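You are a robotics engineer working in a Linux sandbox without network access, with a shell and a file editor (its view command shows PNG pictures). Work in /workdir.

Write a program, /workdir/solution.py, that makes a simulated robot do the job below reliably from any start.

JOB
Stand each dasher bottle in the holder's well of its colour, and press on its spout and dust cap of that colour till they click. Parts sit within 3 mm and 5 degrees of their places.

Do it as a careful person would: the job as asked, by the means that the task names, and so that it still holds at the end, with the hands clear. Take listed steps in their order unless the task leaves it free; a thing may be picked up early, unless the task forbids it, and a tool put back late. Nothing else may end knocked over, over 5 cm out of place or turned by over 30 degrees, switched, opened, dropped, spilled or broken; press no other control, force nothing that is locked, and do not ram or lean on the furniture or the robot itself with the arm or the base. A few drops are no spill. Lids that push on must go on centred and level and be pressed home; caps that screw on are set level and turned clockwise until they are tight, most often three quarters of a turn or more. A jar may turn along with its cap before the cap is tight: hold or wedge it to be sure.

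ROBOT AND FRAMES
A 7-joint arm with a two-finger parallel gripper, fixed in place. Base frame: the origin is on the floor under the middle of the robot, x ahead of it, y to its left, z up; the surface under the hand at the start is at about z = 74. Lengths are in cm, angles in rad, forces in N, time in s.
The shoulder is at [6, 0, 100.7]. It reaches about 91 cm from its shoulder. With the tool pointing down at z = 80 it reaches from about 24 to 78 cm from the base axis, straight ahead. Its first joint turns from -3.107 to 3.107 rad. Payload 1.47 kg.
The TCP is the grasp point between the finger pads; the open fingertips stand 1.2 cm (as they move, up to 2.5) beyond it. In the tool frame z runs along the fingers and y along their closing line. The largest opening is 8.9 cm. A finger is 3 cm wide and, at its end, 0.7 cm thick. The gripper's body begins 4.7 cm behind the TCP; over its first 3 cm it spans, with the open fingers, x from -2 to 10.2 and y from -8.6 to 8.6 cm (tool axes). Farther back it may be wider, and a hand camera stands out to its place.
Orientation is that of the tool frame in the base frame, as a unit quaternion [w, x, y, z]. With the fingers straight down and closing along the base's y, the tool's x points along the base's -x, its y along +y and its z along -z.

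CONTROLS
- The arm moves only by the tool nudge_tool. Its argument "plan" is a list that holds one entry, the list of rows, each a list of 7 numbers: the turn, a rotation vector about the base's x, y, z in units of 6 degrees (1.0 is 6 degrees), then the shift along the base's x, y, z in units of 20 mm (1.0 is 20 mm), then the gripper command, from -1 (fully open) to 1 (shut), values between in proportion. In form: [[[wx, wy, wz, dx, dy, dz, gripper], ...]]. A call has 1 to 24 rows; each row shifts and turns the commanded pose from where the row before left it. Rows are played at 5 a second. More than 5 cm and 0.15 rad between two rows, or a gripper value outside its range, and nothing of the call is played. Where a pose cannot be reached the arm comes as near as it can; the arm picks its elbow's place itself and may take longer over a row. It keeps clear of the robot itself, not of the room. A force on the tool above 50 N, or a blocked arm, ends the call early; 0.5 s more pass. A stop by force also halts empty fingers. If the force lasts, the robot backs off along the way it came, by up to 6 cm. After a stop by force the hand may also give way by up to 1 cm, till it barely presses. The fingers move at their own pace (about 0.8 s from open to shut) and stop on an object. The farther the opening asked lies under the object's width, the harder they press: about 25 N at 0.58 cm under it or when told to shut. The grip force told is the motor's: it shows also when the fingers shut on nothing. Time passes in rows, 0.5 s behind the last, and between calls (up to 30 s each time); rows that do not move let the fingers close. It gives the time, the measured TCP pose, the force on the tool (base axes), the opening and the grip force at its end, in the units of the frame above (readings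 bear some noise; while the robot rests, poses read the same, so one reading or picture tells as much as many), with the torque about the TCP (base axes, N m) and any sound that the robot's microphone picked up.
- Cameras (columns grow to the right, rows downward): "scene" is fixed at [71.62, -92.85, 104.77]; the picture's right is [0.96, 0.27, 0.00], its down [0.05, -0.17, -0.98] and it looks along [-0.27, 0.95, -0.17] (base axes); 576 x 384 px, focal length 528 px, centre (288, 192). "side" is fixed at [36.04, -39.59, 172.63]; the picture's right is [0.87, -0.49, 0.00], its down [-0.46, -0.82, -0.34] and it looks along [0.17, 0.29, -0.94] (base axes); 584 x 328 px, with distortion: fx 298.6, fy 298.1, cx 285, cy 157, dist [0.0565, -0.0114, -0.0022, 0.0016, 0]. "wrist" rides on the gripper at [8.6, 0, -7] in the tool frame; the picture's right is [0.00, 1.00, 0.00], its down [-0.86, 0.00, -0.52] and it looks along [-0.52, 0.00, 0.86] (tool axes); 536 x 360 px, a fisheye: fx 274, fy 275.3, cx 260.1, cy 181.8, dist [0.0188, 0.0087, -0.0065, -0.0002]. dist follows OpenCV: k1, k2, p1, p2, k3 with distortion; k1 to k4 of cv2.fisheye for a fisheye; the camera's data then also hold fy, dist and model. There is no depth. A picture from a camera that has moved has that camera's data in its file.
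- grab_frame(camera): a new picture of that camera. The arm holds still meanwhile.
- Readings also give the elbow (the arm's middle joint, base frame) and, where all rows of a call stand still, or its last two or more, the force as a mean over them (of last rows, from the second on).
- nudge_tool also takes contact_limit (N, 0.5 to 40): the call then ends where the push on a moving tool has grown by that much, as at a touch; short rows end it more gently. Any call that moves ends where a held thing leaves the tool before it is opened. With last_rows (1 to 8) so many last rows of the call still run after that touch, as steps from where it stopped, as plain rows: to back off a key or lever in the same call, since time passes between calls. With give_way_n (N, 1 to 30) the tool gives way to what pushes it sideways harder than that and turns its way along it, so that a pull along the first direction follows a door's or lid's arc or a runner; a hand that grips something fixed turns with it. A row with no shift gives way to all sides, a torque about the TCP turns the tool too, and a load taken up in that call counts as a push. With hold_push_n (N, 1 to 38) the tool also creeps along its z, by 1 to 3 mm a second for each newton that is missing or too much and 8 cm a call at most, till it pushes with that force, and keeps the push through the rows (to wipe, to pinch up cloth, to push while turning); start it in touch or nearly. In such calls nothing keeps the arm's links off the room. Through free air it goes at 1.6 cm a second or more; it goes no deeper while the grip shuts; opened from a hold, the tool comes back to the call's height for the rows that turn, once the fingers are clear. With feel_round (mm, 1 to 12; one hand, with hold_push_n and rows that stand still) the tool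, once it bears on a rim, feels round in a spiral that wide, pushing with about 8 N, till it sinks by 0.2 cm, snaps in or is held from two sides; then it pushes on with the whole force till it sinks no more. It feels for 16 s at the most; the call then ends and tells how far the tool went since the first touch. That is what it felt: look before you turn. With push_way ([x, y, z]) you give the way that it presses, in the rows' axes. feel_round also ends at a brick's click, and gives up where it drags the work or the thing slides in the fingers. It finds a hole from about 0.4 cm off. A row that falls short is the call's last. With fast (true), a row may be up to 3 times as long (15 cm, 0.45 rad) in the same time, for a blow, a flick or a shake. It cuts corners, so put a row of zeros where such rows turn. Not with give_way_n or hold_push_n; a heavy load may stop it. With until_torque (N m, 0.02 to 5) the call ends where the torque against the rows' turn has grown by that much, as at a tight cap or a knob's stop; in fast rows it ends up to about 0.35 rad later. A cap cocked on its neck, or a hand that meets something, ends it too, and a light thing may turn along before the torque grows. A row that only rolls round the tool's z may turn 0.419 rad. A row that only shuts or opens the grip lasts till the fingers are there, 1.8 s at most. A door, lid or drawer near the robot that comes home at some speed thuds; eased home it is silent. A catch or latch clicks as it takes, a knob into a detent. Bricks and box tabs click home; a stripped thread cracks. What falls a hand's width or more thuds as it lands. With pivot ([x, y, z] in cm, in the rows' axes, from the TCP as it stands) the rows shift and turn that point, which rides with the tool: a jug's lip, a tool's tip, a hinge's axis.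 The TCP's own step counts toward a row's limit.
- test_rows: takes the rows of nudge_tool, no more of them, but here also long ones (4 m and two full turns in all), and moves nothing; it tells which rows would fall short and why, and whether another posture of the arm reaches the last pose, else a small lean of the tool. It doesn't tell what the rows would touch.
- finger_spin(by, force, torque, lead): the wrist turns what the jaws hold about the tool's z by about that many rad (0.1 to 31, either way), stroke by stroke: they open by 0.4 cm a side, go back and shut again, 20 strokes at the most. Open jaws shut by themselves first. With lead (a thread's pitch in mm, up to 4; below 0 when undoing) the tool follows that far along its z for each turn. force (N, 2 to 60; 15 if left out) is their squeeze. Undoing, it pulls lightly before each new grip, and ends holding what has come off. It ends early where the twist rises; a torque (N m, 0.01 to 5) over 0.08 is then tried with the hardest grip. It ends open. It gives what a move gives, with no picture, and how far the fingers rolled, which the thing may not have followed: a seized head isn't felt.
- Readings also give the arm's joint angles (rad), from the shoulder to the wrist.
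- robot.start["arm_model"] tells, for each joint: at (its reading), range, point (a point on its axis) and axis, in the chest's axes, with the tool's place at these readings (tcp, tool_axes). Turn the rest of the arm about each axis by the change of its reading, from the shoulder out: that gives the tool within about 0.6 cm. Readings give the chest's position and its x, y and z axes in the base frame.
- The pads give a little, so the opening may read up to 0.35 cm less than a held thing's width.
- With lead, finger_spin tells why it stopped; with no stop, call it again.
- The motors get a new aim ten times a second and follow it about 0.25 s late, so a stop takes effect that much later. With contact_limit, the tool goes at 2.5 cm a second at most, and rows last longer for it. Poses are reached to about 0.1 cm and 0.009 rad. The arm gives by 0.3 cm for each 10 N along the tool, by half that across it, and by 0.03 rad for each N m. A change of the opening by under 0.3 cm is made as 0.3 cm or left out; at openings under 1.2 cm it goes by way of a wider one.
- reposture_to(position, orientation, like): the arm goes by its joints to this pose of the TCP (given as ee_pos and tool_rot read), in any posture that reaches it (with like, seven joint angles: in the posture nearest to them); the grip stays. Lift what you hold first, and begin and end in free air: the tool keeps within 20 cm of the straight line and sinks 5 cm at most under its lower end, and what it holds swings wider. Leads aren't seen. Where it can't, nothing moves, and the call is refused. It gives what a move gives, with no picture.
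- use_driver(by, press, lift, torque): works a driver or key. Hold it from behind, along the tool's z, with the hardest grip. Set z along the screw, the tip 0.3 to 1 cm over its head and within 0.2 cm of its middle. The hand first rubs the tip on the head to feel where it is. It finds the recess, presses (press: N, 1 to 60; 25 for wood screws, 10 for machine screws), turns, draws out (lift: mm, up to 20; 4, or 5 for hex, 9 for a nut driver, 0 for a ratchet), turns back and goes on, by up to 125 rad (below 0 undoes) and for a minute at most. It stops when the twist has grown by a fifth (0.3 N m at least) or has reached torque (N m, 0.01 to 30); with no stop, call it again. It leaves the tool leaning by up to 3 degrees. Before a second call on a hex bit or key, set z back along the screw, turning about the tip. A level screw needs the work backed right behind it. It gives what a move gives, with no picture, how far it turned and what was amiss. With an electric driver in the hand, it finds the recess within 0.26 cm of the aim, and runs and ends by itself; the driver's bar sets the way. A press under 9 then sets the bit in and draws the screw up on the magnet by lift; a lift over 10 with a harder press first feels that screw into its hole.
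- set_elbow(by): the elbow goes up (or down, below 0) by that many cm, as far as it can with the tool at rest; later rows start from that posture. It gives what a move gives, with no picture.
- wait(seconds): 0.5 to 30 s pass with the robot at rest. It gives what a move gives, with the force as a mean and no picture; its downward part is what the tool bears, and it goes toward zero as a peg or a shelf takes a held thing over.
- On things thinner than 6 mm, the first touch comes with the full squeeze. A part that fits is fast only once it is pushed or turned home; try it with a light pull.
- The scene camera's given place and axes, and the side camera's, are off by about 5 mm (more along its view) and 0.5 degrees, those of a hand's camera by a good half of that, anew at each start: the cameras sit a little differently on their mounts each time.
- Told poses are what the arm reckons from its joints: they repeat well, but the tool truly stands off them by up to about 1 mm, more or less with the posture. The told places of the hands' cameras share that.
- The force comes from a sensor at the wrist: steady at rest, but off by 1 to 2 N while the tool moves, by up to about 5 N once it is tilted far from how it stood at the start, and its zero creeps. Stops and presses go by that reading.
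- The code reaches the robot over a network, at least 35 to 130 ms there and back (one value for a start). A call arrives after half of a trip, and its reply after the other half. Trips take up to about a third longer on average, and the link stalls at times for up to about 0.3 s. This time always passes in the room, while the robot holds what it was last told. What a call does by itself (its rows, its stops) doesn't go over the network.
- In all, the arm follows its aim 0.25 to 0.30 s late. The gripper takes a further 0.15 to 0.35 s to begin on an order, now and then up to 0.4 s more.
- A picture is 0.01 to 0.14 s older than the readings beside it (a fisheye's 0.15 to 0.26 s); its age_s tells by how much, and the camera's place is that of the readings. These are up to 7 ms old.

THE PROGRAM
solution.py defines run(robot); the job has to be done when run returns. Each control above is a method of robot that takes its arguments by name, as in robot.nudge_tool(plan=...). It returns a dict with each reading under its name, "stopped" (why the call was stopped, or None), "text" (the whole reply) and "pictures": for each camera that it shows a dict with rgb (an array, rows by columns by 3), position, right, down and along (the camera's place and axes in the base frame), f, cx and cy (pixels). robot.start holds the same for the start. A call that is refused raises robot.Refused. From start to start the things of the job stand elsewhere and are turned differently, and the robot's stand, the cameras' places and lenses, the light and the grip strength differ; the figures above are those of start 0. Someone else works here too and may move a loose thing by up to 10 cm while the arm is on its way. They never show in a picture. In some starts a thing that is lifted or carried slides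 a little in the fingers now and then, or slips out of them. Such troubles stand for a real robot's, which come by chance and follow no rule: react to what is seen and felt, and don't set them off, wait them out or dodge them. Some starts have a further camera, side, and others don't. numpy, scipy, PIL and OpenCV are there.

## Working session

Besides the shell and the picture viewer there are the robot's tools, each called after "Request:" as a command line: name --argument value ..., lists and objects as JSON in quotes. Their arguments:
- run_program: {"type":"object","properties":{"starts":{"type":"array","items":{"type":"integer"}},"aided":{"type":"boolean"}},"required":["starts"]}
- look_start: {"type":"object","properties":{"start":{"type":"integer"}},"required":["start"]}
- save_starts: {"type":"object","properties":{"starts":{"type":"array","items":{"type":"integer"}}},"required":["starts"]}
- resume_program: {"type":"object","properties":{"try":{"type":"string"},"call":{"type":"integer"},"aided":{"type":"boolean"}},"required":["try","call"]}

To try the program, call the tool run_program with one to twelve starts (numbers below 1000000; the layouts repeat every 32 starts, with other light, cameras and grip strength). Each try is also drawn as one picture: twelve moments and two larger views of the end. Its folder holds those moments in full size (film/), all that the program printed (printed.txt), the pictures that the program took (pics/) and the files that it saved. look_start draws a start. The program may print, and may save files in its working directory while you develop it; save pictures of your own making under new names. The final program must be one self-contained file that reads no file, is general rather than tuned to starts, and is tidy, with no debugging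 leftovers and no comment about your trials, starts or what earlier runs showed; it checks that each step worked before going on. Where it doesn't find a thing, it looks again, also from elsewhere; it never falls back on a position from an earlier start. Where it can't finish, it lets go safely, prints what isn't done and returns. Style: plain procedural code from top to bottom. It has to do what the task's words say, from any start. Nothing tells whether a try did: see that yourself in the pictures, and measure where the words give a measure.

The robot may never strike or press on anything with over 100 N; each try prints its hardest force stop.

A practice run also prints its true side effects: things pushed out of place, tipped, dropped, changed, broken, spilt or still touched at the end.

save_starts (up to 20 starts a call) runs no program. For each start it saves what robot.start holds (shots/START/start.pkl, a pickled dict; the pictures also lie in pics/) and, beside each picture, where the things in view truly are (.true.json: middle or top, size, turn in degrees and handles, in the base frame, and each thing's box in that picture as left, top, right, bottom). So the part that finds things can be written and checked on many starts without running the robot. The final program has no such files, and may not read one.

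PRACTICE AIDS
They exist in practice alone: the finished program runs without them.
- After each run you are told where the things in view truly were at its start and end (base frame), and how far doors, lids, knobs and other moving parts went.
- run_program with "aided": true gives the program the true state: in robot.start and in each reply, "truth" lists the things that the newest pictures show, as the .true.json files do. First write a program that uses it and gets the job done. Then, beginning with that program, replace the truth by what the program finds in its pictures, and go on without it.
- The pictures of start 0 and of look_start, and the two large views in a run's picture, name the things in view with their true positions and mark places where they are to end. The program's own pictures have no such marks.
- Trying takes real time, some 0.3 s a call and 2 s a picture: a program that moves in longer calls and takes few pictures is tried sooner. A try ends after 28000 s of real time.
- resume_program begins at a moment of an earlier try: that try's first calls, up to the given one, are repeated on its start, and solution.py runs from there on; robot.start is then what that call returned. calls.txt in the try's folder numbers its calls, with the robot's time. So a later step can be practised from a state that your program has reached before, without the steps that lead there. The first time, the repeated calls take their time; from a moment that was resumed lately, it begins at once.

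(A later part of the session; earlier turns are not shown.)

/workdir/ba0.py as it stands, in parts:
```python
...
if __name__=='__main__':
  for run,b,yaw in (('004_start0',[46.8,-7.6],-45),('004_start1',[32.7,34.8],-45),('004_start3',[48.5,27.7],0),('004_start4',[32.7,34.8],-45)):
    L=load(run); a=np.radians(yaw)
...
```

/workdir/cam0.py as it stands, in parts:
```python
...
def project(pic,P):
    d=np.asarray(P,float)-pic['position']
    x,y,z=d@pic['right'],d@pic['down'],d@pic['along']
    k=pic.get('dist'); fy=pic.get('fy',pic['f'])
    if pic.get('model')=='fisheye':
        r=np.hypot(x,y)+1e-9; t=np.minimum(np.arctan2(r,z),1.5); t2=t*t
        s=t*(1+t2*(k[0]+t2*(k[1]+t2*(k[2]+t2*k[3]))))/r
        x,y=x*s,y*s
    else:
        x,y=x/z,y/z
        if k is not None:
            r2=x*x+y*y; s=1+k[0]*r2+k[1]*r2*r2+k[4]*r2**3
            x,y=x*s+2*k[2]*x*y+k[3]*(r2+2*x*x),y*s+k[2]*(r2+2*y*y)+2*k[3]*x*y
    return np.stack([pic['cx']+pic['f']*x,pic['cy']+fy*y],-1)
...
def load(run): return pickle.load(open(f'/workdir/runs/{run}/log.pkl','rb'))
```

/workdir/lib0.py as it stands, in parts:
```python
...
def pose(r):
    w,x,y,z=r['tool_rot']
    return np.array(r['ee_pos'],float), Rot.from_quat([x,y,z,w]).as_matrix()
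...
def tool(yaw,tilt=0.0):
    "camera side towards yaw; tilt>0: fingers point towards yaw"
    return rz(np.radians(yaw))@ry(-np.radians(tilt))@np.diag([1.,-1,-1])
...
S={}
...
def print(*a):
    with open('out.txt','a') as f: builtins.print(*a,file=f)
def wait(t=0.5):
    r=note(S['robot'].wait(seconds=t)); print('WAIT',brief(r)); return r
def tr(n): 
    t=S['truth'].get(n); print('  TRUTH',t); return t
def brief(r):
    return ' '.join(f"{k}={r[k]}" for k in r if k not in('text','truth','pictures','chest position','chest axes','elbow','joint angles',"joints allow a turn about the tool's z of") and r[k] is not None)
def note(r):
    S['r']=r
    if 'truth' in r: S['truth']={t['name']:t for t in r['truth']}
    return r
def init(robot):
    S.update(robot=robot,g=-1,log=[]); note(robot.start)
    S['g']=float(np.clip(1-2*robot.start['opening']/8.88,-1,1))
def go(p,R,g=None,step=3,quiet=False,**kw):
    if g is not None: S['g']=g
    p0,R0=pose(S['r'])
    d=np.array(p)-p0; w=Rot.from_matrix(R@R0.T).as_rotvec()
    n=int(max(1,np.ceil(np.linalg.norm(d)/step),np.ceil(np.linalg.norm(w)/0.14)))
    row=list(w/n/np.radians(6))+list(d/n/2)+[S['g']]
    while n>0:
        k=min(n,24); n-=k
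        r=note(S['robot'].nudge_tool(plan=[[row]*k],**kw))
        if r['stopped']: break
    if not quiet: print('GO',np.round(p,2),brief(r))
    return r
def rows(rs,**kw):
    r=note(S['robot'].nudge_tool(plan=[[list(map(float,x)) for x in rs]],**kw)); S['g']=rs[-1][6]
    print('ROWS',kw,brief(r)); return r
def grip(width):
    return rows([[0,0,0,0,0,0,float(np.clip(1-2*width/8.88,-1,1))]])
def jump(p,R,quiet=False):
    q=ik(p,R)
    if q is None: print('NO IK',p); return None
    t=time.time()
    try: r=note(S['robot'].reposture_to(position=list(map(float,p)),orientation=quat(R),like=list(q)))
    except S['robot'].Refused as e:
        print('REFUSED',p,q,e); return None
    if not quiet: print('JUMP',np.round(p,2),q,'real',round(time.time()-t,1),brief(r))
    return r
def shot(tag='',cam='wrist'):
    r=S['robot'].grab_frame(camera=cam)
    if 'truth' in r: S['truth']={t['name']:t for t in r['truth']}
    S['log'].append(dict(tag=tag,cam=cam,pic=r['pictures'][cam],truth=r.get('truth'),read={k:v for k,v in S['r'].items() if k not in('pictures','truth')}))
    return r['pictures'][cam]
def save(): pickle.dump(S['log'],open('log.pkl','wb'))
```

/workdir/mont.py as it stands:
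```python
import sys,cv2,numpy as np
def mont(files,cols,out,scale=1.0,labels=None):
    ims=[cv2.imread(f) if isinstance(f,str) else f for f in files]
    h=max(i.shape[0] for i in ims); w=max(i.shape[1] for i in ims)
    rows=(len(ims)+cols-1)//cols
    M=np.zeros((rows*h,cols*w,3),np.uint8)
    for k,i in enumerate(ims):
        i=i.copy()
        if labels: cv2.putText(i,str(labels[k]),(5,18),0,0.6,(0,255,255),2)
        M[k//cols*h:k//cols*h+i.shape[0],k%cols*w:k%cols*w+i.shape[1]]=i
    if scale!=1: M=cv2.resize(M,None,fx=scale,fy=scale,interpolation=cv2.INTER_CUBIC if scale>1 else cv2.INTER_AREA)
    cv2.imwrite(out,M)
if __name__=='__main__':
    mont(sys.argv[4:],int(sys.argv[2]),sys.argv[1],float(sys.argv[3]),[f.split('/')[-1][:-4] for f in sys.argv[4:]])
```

View /workdir/v/a.png

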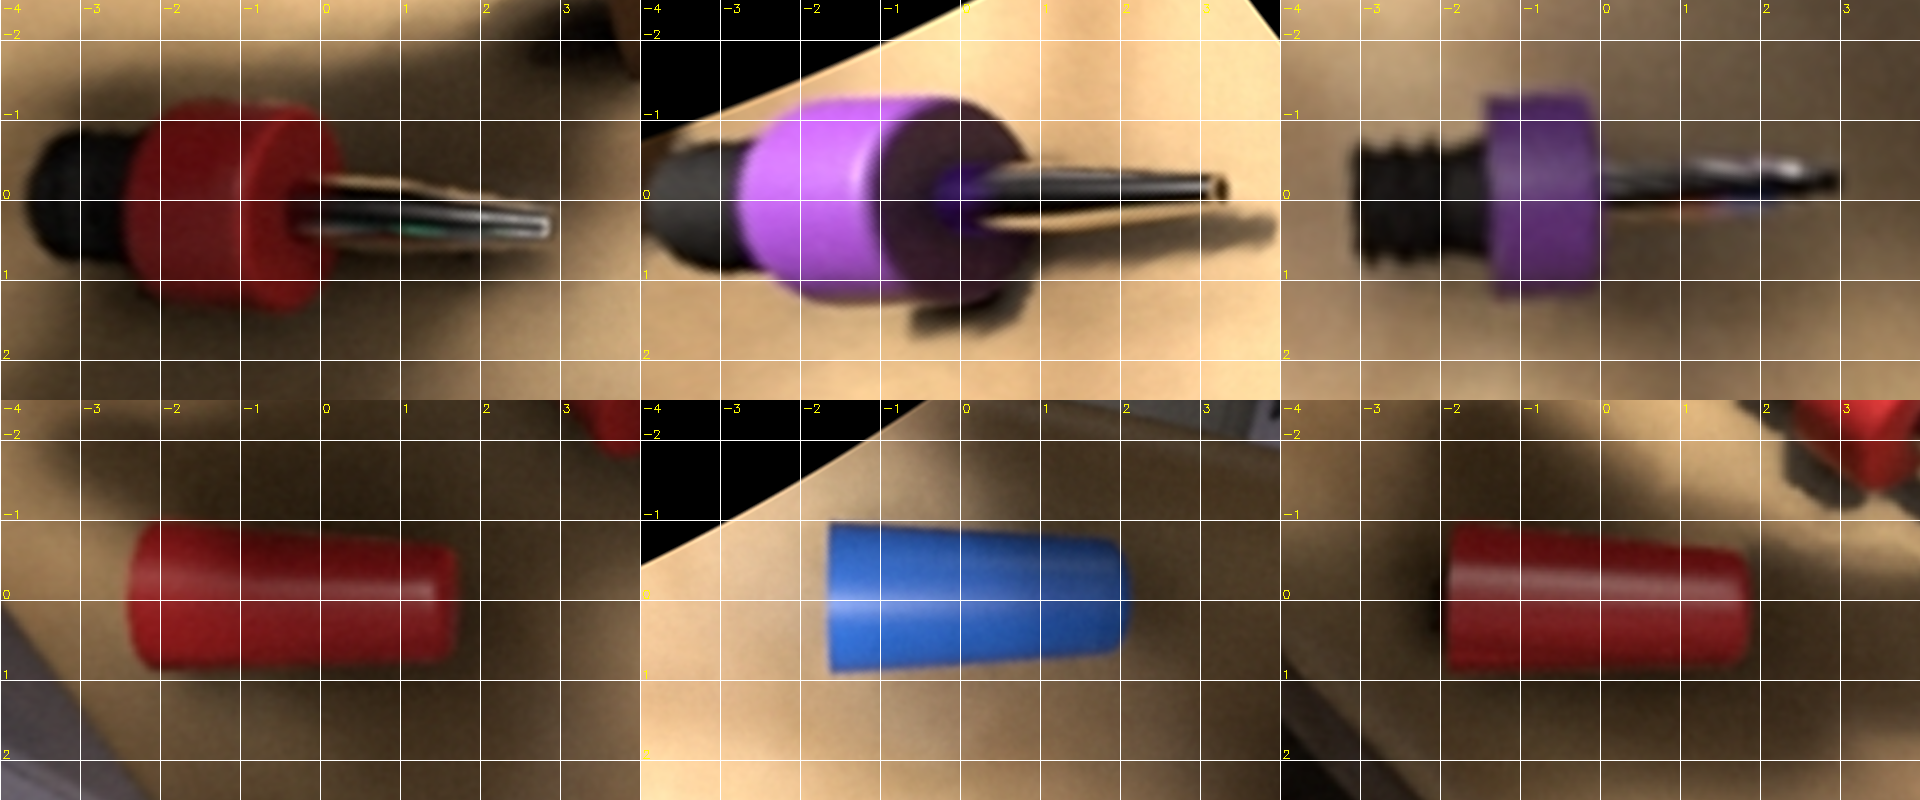

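```bash
cd /workdir; cat > vis1.py <<'E'
import numpy as np, cv2
from scipy.spatial.transform import Rotation as Rot
UP=np.array([0,0,1.0])
TABLE=74.0
COLOURS=['red','yellow','green','blue','purple']
GREY=5
SHAPES={'cap':[(0,3.6,0.95,0.68,True)],
 'spout':[(1.6,3.0,1.3,1.3,True),(0,1.6,0.78,0.8,False),(3.0,6.1,0.3,0.17,False)],
 'bottle':[(0,7.0,2.2,2.2,True),(7.0,8.6,2.2,1.17,True),(8.6,10.5,1.17,1.17,True)]}
def unit(v): return v/(np.linalg.norm(v,axis=-1,keepdims=True)+1e-12)
def ramp(x,a,b): return np.clip((x-a)/(b-a),0,1)
def project(pic,P):
    d=(np.asarray(P,float)-pic['position'])@pic['axes']
    r=np.hypot(d[...,0],d[...,1])+1e-9; t=np.minimum(np.arctan2(r,d[...,2]),1.5); t2=t*t; k=pic['dist']
    s=t*(1+t2*(k[0]+t2*(k[1]+t2*(k[2]+t2*k[3]))))/r
    return np.stack([pic['cx']+pic['f']*d[...,0]*s,pic['cy']+pic['fy']*d[...,1]*s],-1)
def sample(im,uv):
    uv=uv.astype(np.float32)
    return cv2.remap(im,uv.reshape(-1,uv.shape[-2],2),None,cv2.INTER_LINEAR).reshape(uv.shape[:-1]+im.shape[2:])
def colour_maps(rgb):
    im=cv2.GaussianBlur(rgb.astype(np.float32)/255,(0,0),0.7)
    h,s,v=cv2.split(cv2.cvtColor(im,cv2.COLOR_RGB2HSV))
    wood=(h>18)&(h<48)&(s>0.22)&(s<0.65)&(v>0.3)
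    warm=im[...,0]-im[...,2]
    wh,ws,wc=[np.median(a[wood]) for a in (h,s,warm)] if wood.sum()>2000 else (32,0.42,0.28)
    lit=ramp(s*v,0.03,0.07)
    red=(h+180)%360-180
    maps=[ramp(red,0.65*wh,0.25*wh)*ramp(red,-30,-18)*ramp(s,0.2,0.4),
          ramp((np.minimum(h-wh,20))/12+(s-ws-0.13)/0.3,0.45,1.15)*ramp(h,85,70)*ramp(h-wh,-4,0)*ramp(s,0.15,0.3),
          ramp(h,65,100)*ramp(h,175,160)*ramp(s,0.12,0.3),
          ramp(h,185,200)*ramp(h,250,238)*ramp(s,0.15,0.35),
          ramp(h,245,260)*ramp(h,340,320)*ramp(s,0.17,0.35)]
    maps=[m*lit for m in maps]
    maps.append(ramp(warm/wc,0.38,0.1)*(1-np.max(maps,0)))
    return [m.astype(np.float32) for m in maps]
def outline(kind,base,axis,pic):
    "points of the silhouette, their outward normals in the picture, and whether each is coloured"
    e1=unit(np.cross(axis,base-pic['position']+1e-6)); e2=np.cross(e1,axis)
    ring=lambda a: np.cos(a)[:,None]*e1+np.sin(a)[:,None]*e2
    out,hulls=[],[]
    for h0,h1,r0,r1,tint in SHAPES[kind]:
        slope=(r1-r0)/(h1-h0); eye=pic['position']-base-h0*axis
        e=ring(np.linspace(0,2*np.pi,int(16+12*r0),endpoint=False))
        lim=r0+slope*(eye@axis); front=e@eye>lim
        ends=[base+h0*axis+r0*e,base+h1*axis+r1*e]
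        keep=[front!=(eye@axis<0),front!=(eye@axis>h1-h0)]
        P=[c[k] for c,k in zip(ends,keep)]; T=[np.cross(axis,e[k]) for k in keep]
        side=np.hypot(eye@e1,eye@e2)
        if abs(lim)<side:
            t=np.linspace(0.1,0.9,int(2+3*(h1-h0)))[:,None]
            for s in ring(np.arctan2(eye@e2,eye@e1)+np.array([1,-1])*np.arccos(lim/side)):
                P.append(base+(h0+t*(h1-h0))*axis+(r0+t*(r1-r0))*s); T.append(0*t+axis+slope*s)
        P,T=np.concatenate(P),np.concatenate(T)
        uv=project(pic,P); n=unit(project(pic,P+0.01*T)-uv)[:,::-1]*[1,-1]
        n*=np.sign(((uv-project(pic,base+(h0+h1)/2*axis))*n).sum(1))[:,None]
        hulls.append(cv2.convexHull(project(pic,np.concatenate(ends)).astype(np.float32)))
        out.append((P,uv,n,tint))
    res=[]
    for i,(P,uv,n,tint) in enumerate(out):
        others=[h for j,h in enumerate(hulls) if j!=i and SHAPES[kind][j][4]]
        k=np.array([all(cv2.pointPolygonTest(h,tuple(map(float,q)),False)<0 for h in others) for q in uv+n*0.7],bool)
        res.append((P[k],n[k],np.full(k.sum(),tint)))
    return [np.concatenate(a) for a in zip(*res)]
def edges(im,uv,n,reach):
    "offset along n of the nearest strong fall in im, and the size of that fall"
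    t=np.arange(-reach-1.5,reach+1.6,0.5)
    v=sample(im,uv[:,None]+n[:,None]*t[:,None])
    fall=v[:,:-4]-v[:,4:]; t=t[2:-2]
    j=(fall*np.exp(-0.5*(t/(reach+0.5))**2)).argmax(1)
    top=fall[np.arange(len(j)),j]
    w=np.clip(fall-0.5*top[:,None],0,None)*(abs(t-t[j,None])<=2)
    return (w@t)/(w.sum(1)+1e-9),top
def fit(kind,colour,base,axis,pics,sigma,frame=np.eye(3),reaches=(5,3,2,1.5)):
    mid=sum(SHAPES[kind][0][:2])/2
    base0,axis0=base,axis; x=np.zeros(6); sigma=np.asarray(sigma,float)
    for reach in reaches:
      for rep in range(2):
        J,r,w,n_all=[],[],[],0
        pivot=base+mid*axis
        for pic in pics:
            P,n,tint=outline(kind,base,axis,pic); uv=project(pic,P)
            seen=sample(pic['clear'],uv[None])[0]>0.99
            off,top=np.where(tint,edges(pic['maps'][colour],uv,n,reach),edges(pic['maps'][GREY],uv,n,reach))
            moves=[frame[:,k]+0*P for k in range(3)]+[np.cross(frame[:,k],P-pivot) for k in range(3)]
            J.append(np.stack([((project(pic,P+0.01*m)-uv)*n).sum(1)*100 for m in moves],1)[seen])
            r.append(off[seen]); w.append((ramp(top,0.1,0.5)*np.where(tint,1,0.7))[seen])
        J,r,w=map(np.concatenate,(J,r,w)); d=np.zeros(6)
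        for _ in range(4):
            k=w/(1+((r-J@d)/(0.4*reach))**2)**2
            d=np.linalg.solve(J.T@(J*k[:,None])+np.diag(sigma**-2),J.T@(k*r)-x*sigma**-2)
        x=x+d
        axis=Rot.from_rotvec(frame@x[3:]).apply(axis0); base=base0+mid*axis0+frame@x[:3]-mid*axis
    score=(w*np.exp(-0.5*((r-J@d)/0.9)**2)).sum()/(len(w)+5)
    return base,axis,score
def prepare(pic,c=np.zeros(6)):
    A=np.stack([pic['right'],pic['down'],pic['along']],1); u,_,vt=np.linalg.svd(A); A=u@vt
    return dict(pic,position=pic['position']+A@c[:3],axes=A@Rot.from_rotvec(c[3:]).as_matrix(),maps=colour_maps(pic['rgb']),clear=np.pad(np.ones(np.array(pic['rgb'].shape[:2])-8,np.float32),4))
def lying(kind,centre,yaw):
    pitch={'cap':-0.072,'spout':0.0}[kind]
    axis=np.array([np.cos(yaw)*np.cos(pitch),np.sin(yaw)*np.cos(pitch),np.sin(pitch)])
    mid=sum(SHAPES[kind][0][:2])/2
    return np.array([centre[0],centre[1],TABLE+{'cap':0.82,'spout':1.3}[kind]])-mid*axis,axis
ON_TABLE=[1,1,0.001,0.0001,0.0001,0.5]
def best_lying(kind,colour,centre,pics,n=8):
    return max((fit(kind,colour,*lying(kind,centre,y),pics,ON_TABLE) for y in np.arange(n)*2*np.pi/n),key=lambda f:f[2])
def draw(pic,kind,base,axis,half=None,z=4):
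    P,n,t=outline(kind,base,axis,pic); uv=project(pic,P)
    c=((uv.max(0)+uv.min(0))/2).astype(int); half=half or int(np.ptp(uv,axis=0).max()*0.65+4)
    z=150/half
    M=np.array([[z,0,150-c[0]*z],[0,z,150-c[1]*z]])
    im=cv2.warpAffine(pic['rgb'][:,:,::-1].copy(),M,(300,300),flags=cv2.INTER_CUBIC)
    for q,k in zip(uv,t): cv2.circle(im,tuple((M@[*q,1]).round().astype(int)),1,(255,255,255) if k else (0,255,255),-1)
    return im
E
python3 - <<'E'
import time,ba0
from vis1 import *
from cam0 import load
from mont import mont
L=load('004_start0')
c0=np.array([-0.22,-0.14,0.2,*np.radians([0.05,0.5,0.22])])
pics=[prepare(l['pic'],c0) for l in L]
cols=np.array([[0,0,255],[0,255,255],[0,255,0],[255,0,0],[255,0,200],[90,90,90]])
ims=[]
for k in (1,4,8):
    ims+=[pics[k]['rgb'][:,:,::-1].copy(),np.clip(np.einsum('khw,kc->hwc',np.array(pics[k]['maps']),cols),0,255).astype(np.uint8)]
mont(ims,2,'v/a.png',1.3)
T={t['name']:t for l in L for t in l['truth']}; ims=[]
for n,t in T.items():
    if 'block' in n: continue
    kind=n.split()[-1];ci=COLOURS.index(n.split()[0]);c=np.array(t['centre'])
    ps=sorted([p for p in pics if (abs(project(p,c)-[268,130])<[240,110]).all()],key=lambda p:np.linalg.norm(p['position']-c))[:1]
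    t0=time.time()
    if kind=='bottle': b,a,s=fit(kind,ci,c*[1,1,0]+[0.3,0,74],UP,ps,[1,1,.001,1e-4,1e-4,1e-4])
    else: b,a,s=best_lying(kind,ci,c,ps)
    L2={'cap':1.8,'spout':3.05,'bottle':5.25}[kind]
    print(n,(b+L2*a-c).round(2),round(np.degrees(np.arctan2(a[1],a[0])),1),t['yaw'],round(s,2),round(np.linalg.norm(ps[0]['position']-c)),round(time.time()-t0,2))
    ims.append(draw(ps[0],kind,b,a))
mont(ims,5,'v/b.png')
E
```

```text
red dasher bottle [0.1  0.12 0.05] -110.1 177.0 0.45 46 0.02
yellow dasher bottle [0.   0.26 0.05] -117.8 53.0 0.42 20 0.02
green dasher bottle [0.13 0.23 0.05] -110.2 -30.0 0.25 32 0.02
blue dasher bottle [ 0.26 -0.14  0.05] -169.6 -136.0 0.28 32 0.02
purple dasher bottle [0.32 0.22 0.05] 140.1 -55.0 0.33 33 0.01
red spout [-0.04  0.04 -0.  ] 139.0 -137.0 0.35 36 0.09
red dust cap [-0.1  -0.04  0.02] 90.3 88.0 0.77 39 0.05
yellow spout [ 0.12 -0.04  0.  ] 150.2 -121.0 0.41 39 0.09
yellow dust cap [-0.13  0.17  0.02] 70.6 70.0 0.67 24 0.05
green spout [ 0.04 -0.21 -0.  ] -71.3 -148.0 0.35 37 0.09
green dust cap [ 0.15 -0.01  0.02] 169.4 170.0 0.69 24 0.05
blue spout [-0.07 -0.09 -0.  ] 65.9 -8.0 0.31 39 0.09
blue dust cap [-0.03  0.12  0.02] -57.8 -58.0 0.75 24 0.05
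purple spout [ 0.7  1.3 -0. ] 66.6 154.0 0.21 23 0.09
purple dust cap [-0.12 -0.13  0.02] -81.9 -78.0 0.75 24 0.05Traceback (most recent call last):
  File "<stdin>", line 16, in <module>
ValueError: 'dasher' is not in list
```

View /workdir/v/a.png

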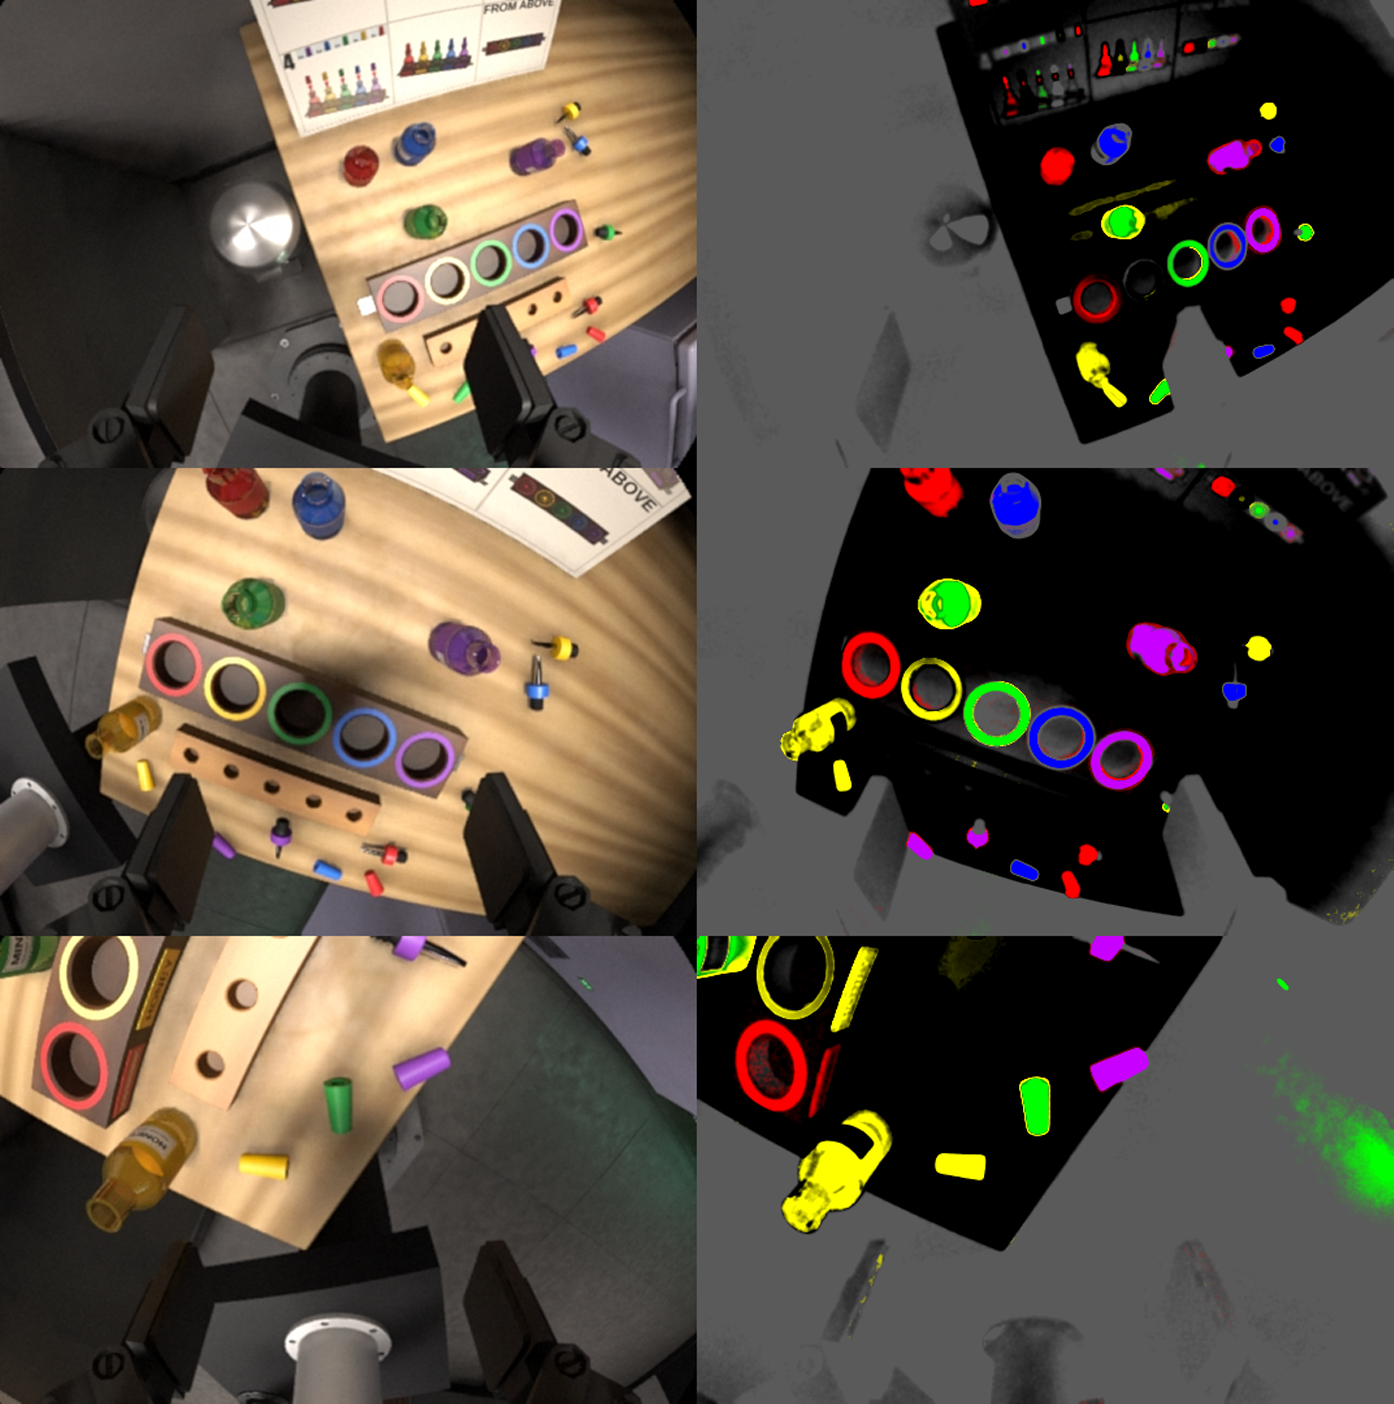

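View /workdir/v/b.png

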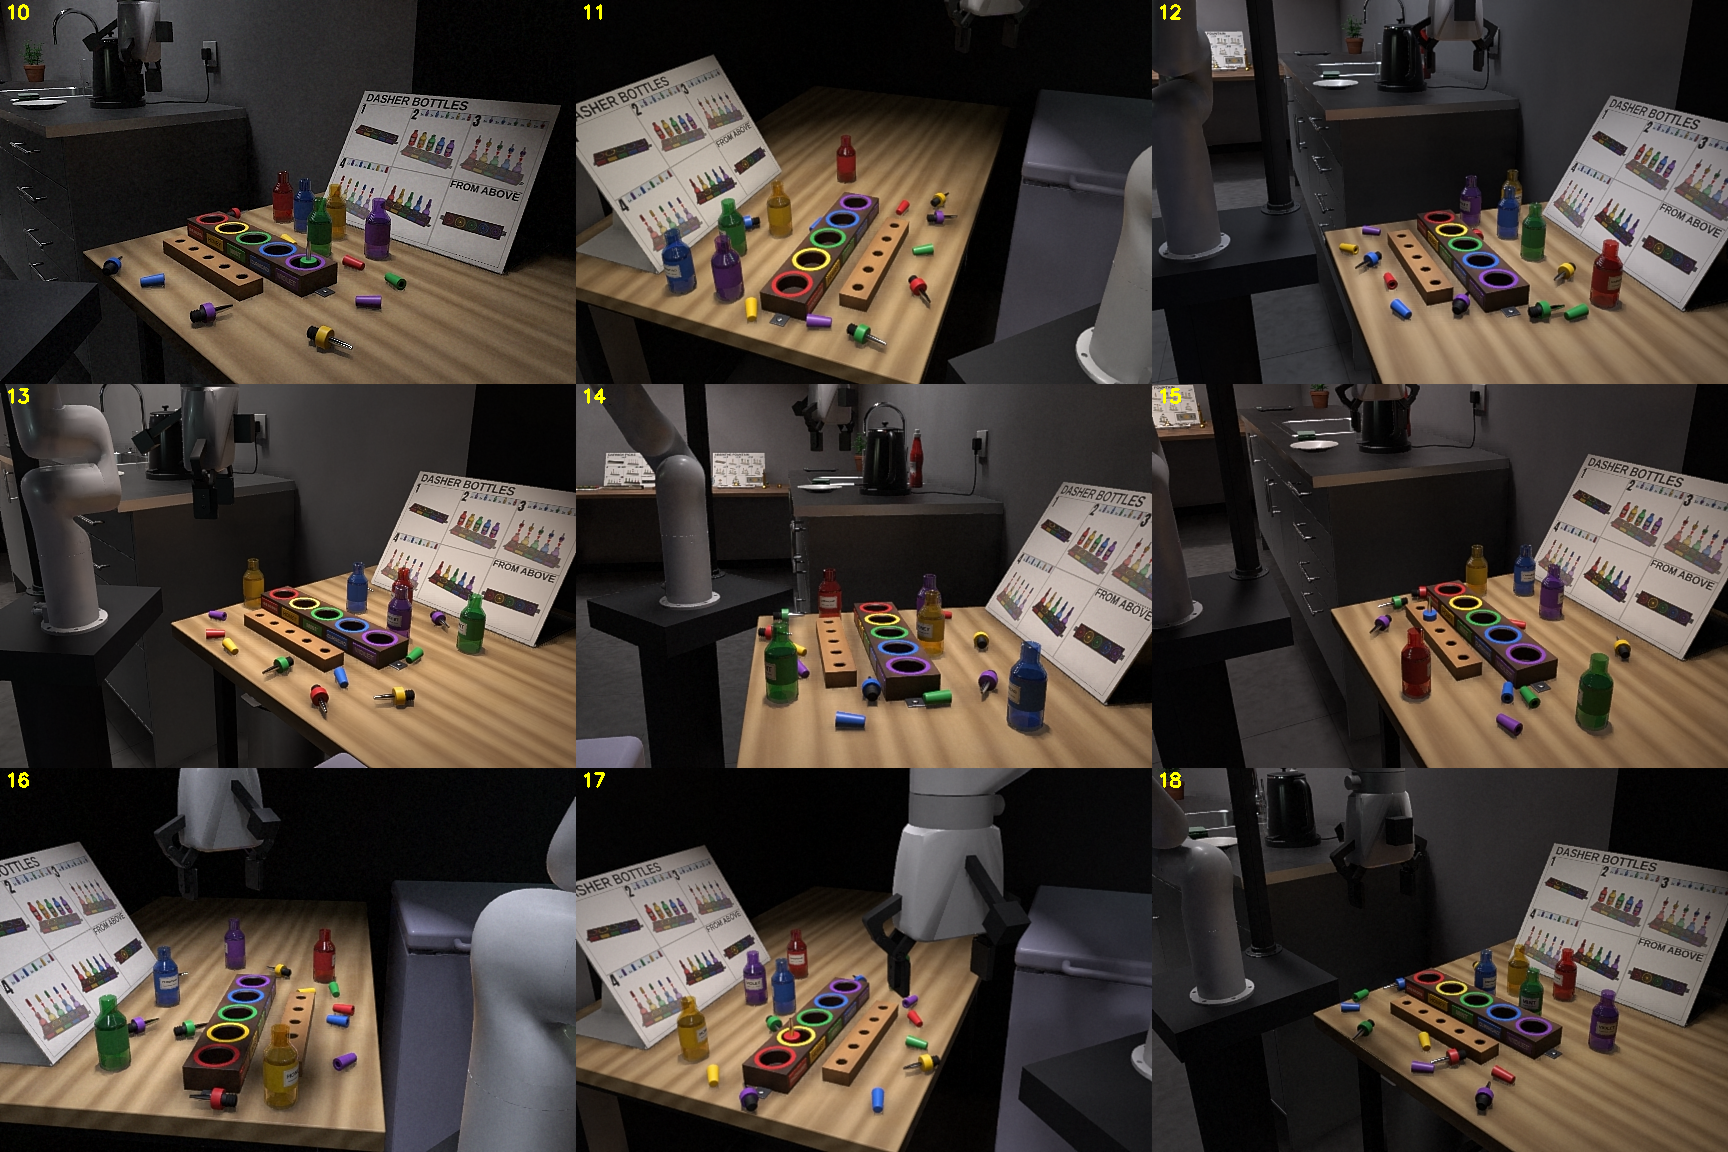

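```bash
cd /workdir; python3 - <<'E'
s=open('vis1.py').read()
s=s.replace("maps.append(ramp(warm/wc,0.38,0.1)*(1-np.max(maps,0)))","maps.append(-0.8*np.log(im[...,0]+0.05))")
open('vis1.py','w').write(s)
import time,ba0
from vis1 import *
from cam0 import load
from mont import mont
L=load('004_start0')
c0=np.array([-0.22,-0.14,0.2,*np.radians([0.05,0.5,0.22])])
pics=[prepare(l['pic'],c0) for l in L]
T={t['name']:t for l in L for t in l['truth']}; ims=[]
for n,t in T.items():
    if n.split()[0] not in COLOURS: print(t); continue
    kind=n.split()[-1];ci=COLOURS.index(n.split()[0]);c=np.array(t['centre'])
    ps=sorted([p for p in pics if (abs(project(p,c)-[268,130])<[240,110]).all()],key=lambda p:np.linalg.norm(p['position']-c))[:1]
    t0=time.time()
    if kind=='bottle': b,a,s=fit(kind,GREY,c*[1,1,0]+[0.3,0,74],UP,ps,[1,1,.001,1e-4,1e-4,1e-4])
    else: b,a,s=best_lying(kind,ci,c,ps)
    L2={'cap':1.8,'spout':3.05,'bottle':5.25}[kind]
    if kind!='cap': print(n,(b+L2*a-c).round(2),round(np.degrees(np.arctan2(a[1],a[0])),1),t['yaw'],round(s,2),round(np.linalg.norm(ps[0]['position']-c)),round(time.time()-t0,2))
    ims.append(draw(ps[0],kind,b,a))
mont(ims,5,'v/b.png')
E
```

```text
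red dasher bottle [ 0.25 -0.09  0.05] -94.8 177.0 0.33 46 0.02
yellow dasher bottle [-0.08  0.16  0.05] -0.4 53.0 0.22 20 0.01
green dasher bottle [0.07 0.12 0.05] -6.4 -30.0 0.58 32 0.01
blue dasher bottle [0.02 0.11 0.05] -99.5 -136.0 0.56 32 0.01
purple dasher bottle [0.01 0.29 0.05] 146.9 -55.0 0.24 33 0.01
red spout [-0.07  0.02 -0.  ] 140.4 -137.0 0.44 36 0.1
yellow spout [ 0.1  -0.07  0.  ] 152.5 -121.0 0.5 39 0.09
green spout [-0.02 -0.09 -0.  ] -64.0 -148.0 0.46 37 0.09
blue spout [-0.01 -0.22 -0.  ] 67.6 -8.0 0.33 39 0.09
purple spout [ 0.68  1.29 -0.  ] 68.5 154.0 0.21 23 0.09
{'name': 'spout block', 'centre': [46.8, -7.6, 75.3], 'size': [24.0, 4.5, 2.6], 'yaw': -45.0, 'tilt': 0, 'foot_top_z': [74.0, 76.6]}
{'name': 'dasher bottle leaflet', 'centre': [79.6, 22.1, 87.3], 'size': [42.0, 19.3, 26.5], 'yaw': -45.0, 'tilt': 0, 'foot_top_z': [74.0, 100.5]}
```

View /workdir/v/b.png

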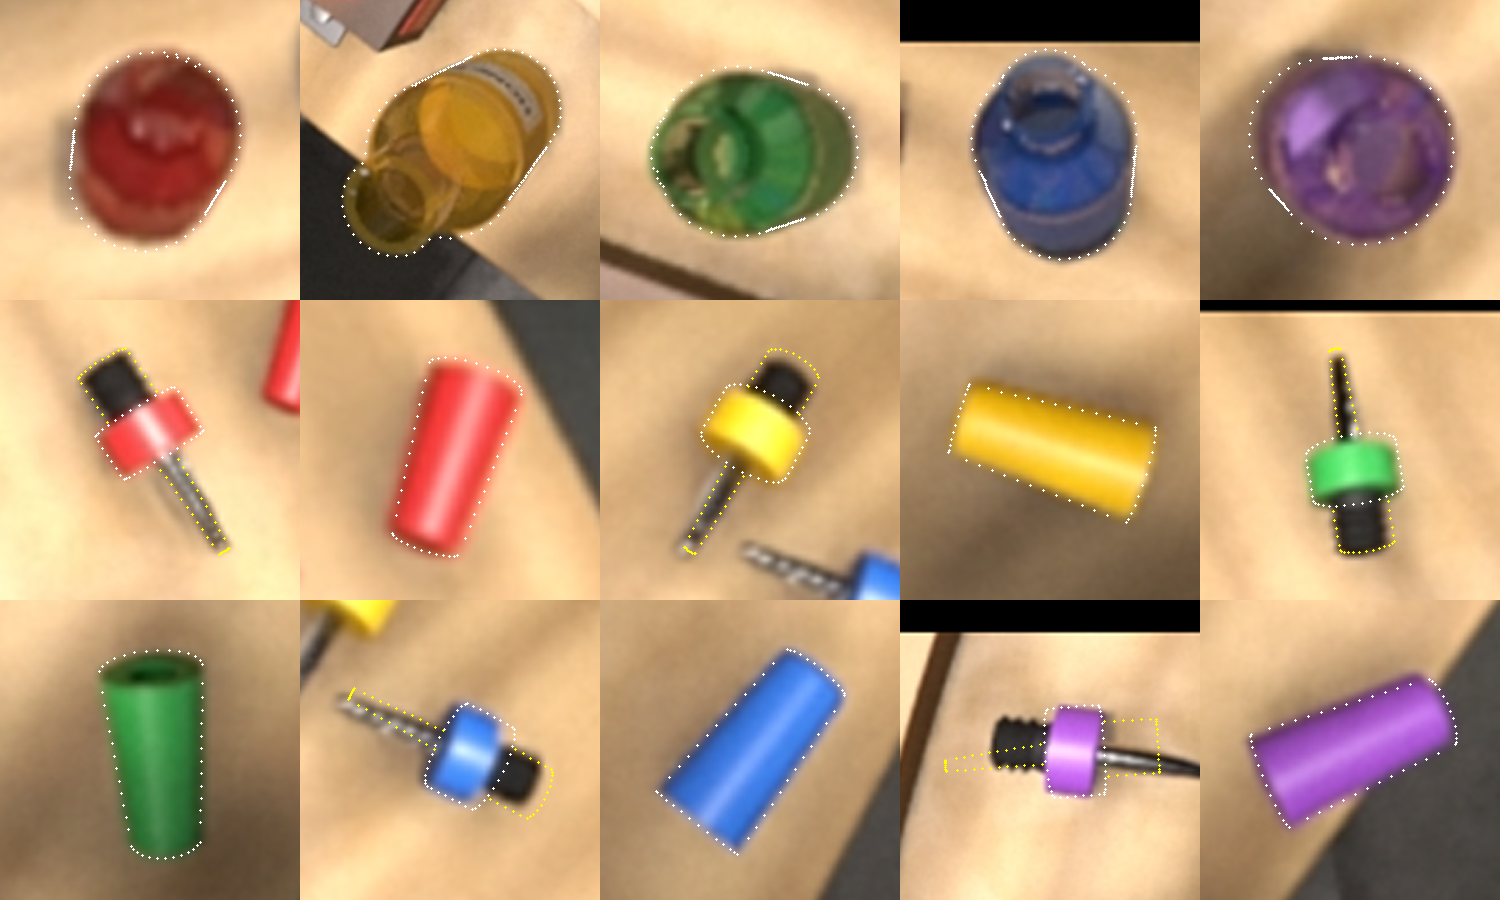

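```bash
cd /workdir; python3 - <<'E'
s=open('lib0.py').read()
s=s.replace("""    p0,R0=pose(S['r'])
    d=np""","""    p0,R0=S['cmd']
    d=np""")
s=s.replace("""        if r['stopped']: break
""","""        if r['stopped']: break
    S['cmd']=pose(r) if r['stopped'] else (np.array(p,float),R)
""")
s=s.replace("S['log']=","S['log']=").replace("note(robot.start)\n","note(robot.start); S['cmd']=pose(robot.start)\n")
s=s.replace("    if not quiet: print('JUMP'","    S['cmd']=(np.array(p,float),R)\n    if not quiet: print('JUMP'")
s=s.replace("    print('ROWS',kw,brief(r)); return r","    print('ROWS',kw,brief(r))\n    if kw: S['cmd']=pose(r)\n    return r")
s=s.replace("t=S['truth'].get(n); print('  TRUTH',t); return t","t=S['truth'].get(n); print('  TRUTH',n,t and (t['centre'],t['tilt'])); return t")
s+='''
def tipz(w): return -3+np.sqrt(30.25-(w/2-0.9)**2)
def pick_lying(kind,col,c,yaw,al,hc,c0):
    name=col+(' spout' if kind=='spout' else ' dust cap')
    b,a=lying(kind,c,np.radians(yaw))
    w={'spout':2.6,'cap':1.6}[kind]
    def gp(b,a):
        R=tool(np.degrees(np.arctan2(a[1],a[0])),-al)
        corner=b+hc*a; corner[2]=74.2
        return corner-R@[1.5,0,tipz(w)],R
    p,R=gp(b,a); grip(w+1.6)
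    jump(p+[0,0,18],R); go(p-R[:,2]*5,R); wait()
    b,a,s=fit(kind,COLOURS.index(col),b,a,[prepare(shot('hover'),c0)],ON_TABLE,reaches=(10,6,3,2,1.5)); print('FIT',b,a,s)
    p,R=gp(b,a)
    go(p-R[:,2]*1.5,R); go(p,R,step=0.5,contact_limit=5); wait(); shot('open')
    grip(0); wait(); shot('shut'); tr(name)
    go(p+[0,0,22],R); wait(); shot('lifted'); tr(name)
    return R.T@(b-p),R.T@a
def upright(bh,ah,az):
    tilt=90-np.degrees(np.arctan2(-ah[2],ah[0]))
    return tool(az,tilt)
'''
open('lib0.py','w').write(s)
E
cat > e3.py <<'E'
def run(robot):
    init(robot)
    c0=np.array([-0.22,-0.14,0.2,*np.radians([0.05,0.5,0.22])])
    T=dict(S['truth'])
    p,R=pose(robot.start)
    go([p[0],p[1],114],R)
    b=np.array(T['red dasher bottle']['centre'])
    R=tool(45); grip(5)
    jump([b[0],b[1],100],R); go([b[0],b[1],85.0],R); grip(0); go([b[0],b[1],98],R)
    w=np.array([53.37,-1.0,0])-13.6*np.array([.7071,-.7071,0])
    go(w+[0,0,98],R); go(w+[0,0,89.5],R); go(w+[0.0,0,85.5],R,step=0.5,contact_limit=4); grip(5); go(w+[0,0,100],R)
    shot('placed'); t=tr('red dasher bottle'); w=np.array([*t['centre'][:2],0])
    bh,ah=pick_lying('spout','red',[54.5+0.57,-22.1-0.48],140,30,3.7,c0)
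    R=upright(bh,ah,10); print(bh,ah,R@ah)
    jump(w+[0,0,100]-R@bh,R); go(w+[0,0,86.5]-R@bh,R); wait(); shot('over'); shot('over','scene'); tr('red spout')
    go(w+[0,0,85.7]-R@bh,R)
    for z in np.arange(85.5,83.2,-0.2):
        r=go(w+[0,0,z]-R@bh,R); tr('red spout')
        if r['wrist_force'][2]>30: break
    wait(); shot('pressed'); shot('pressed','scene'); tr('red spout'); tr('red dasher bottle')
    grip(4.2); p,R=S['cmd']; go(p-4*R[:,2],R); wait(); shot('left'); t=tr('red spout'); tr('red dasher bottle')
    go(p-4*R[:,2]+[0,0,12],R)
    bh,ah=pick_lying('cap','red',[51.5,-26.7],88,30,2.8,c0)
    R=upright(bh,ah,10); print(bh,ah,R@ah)
    w=np.array([*t['centre'][:2],0]); top=t['centre'][2]+3.05
    jump(w+[0,0,102]-R@bh,R); go(w+[0,0,top+1]-R@bh,R); wait(); shot('over'); shot('over','scene'); tr('red dust cap')
    for z in np.r_[np.arange(top+0.2,top-2,-0.4),np.arange(top-2.2,top-3.8,-0.2)]:
        r=go(w+[0,0,z]-R@bh,R); tr('red dust cap')
        if r['wrist_force'][2]>30: break
    wait(); shot('pressed'); shot('pressed','scene'); tr('red dust cap')
    grip(3.2); p,R=S['cmd']; go(p-4*R[:,2],R); wait(); shot('left'); tr('red dust cap'); tr('red spout')
    save()
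E
cat vis1.py lib0.py e3.py > solution.py
cat > show.sh <<'E'
d=${1:-$(ls -d /workdir/runs/* | tail -1)}
sed -e 's/wrist_force/F/; s/ft_torque/T/; s/finger_force/ff/; s/tool_rot=[^]]*]//; s/ee_pos=//; s/time=[0-9.]* //; s/mean force=[^]]*]//; s/the commanded pose now lies on the row.s line, as far along as the tool got//; s/the force on the tool changed by as much as was asked/CONTACT/' $d/out.txt | grep -v '^WAIT'
E
```

```text
(no output)
```

Request:
run_program --starts '[0]' --aided true

```text
start 0: the program ran to its end; ended at 103 s after 94 calls; force stops 0; side effects: none; picture: runs/006_start0/film.png
truly, at the start (base frame, cm): red dasher bottle middle [57.0, 20.8, 79.2], turned 177.0 degrees; yellow dasher bottle middle [35.8, 5.4, 79.2], turned 53.0 degrees; green dasher bottle middle [54.1, 10.1, 79.2], turned -30.0 degrees; blue dasher bottle middle [62.9, 15.6, 79.2], turned -136.0 degrees; purple dasher bottle middle [69.9, -1.0, 79.2], turned -55.0 degrees; red spout middle [54.5, -22.1, 75.3], turned -137.0 degrees; red dust cap middle [51.5, -26.7, 74.8], turned 88.0 degrees; yellow spout middle [81.7, -5.7, 75.3], turned -121.0 degrees; yellow dust cap middle [31.5, -1.1, 74.8], turned 70.0 degrees; green spout middle [67.6, -21.0, 75.3], turned -148.0 degrees; green dust cap middle [34.4, -7.7, 74.8], turned 170.0 degrees; blue spout middle [78.3, -8.8, 75.3], turned -8.0 degrees; blue dust cap middle [46.8, -22.3, 74.8], turned -58.0 degrees; purple spout middle [43.7, -15.1, 75.3], turned 154.0 degrees; purple dust cap middle [35.9, -13.7, 74.8], turned -78.0 degrees; spout block middle [46.8, -7.6, 75.3], turned -45.0 degrees
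truly, at the end (base frame, cm): red dasher bottle middle [43.7, 8.6, 80.2], turned 178.0 degrees; yellow dasher bottle middle [35.8, 5.4, 79.2], turned 53.0 degrees; green dasher bottle middle [54.1, 10.1, 79.2], turned -30.0 degrees; blue dasher bottle middle [62.9, 15.6, 79.2], turned -136.0 degrees; purple dasher bottle middle [69.9, -1.0, 79.2], turned -55.0 degrees; red spout middle [43.7, 8.6, 86.9], turned -178.0 degrees; red dust cap middle [43.7, 8.6, 88.6], turned -155.0 degrees; yellow spout middle [81.7, -5.7, 75.3], turned -121.0 degrees; yellow dust cap middle [31.5, -1.1, 74.8], turned 70.0 degrees; green spout middle [67.6, -21.0, 75.3], turned -148.0 degrees; green dust cap middle [34.4, -7.7, 74.8], turned 170.0 degrees; blue spout middle [78.3, -8.8, 75.3], turned -8.0 degrees; blue dust cap middle [46.8, -22.3, 74.8], turned -58.0 degrees; purple spout middle [43.7, -15.1, 75.3], turned 154.0 degrees; purple dust cap middle [35.9, -13.7, 74.8], turned -78.0 degrees; spout block middle [46.8, -7.6, 75.3], turned -45.0 degrees
```

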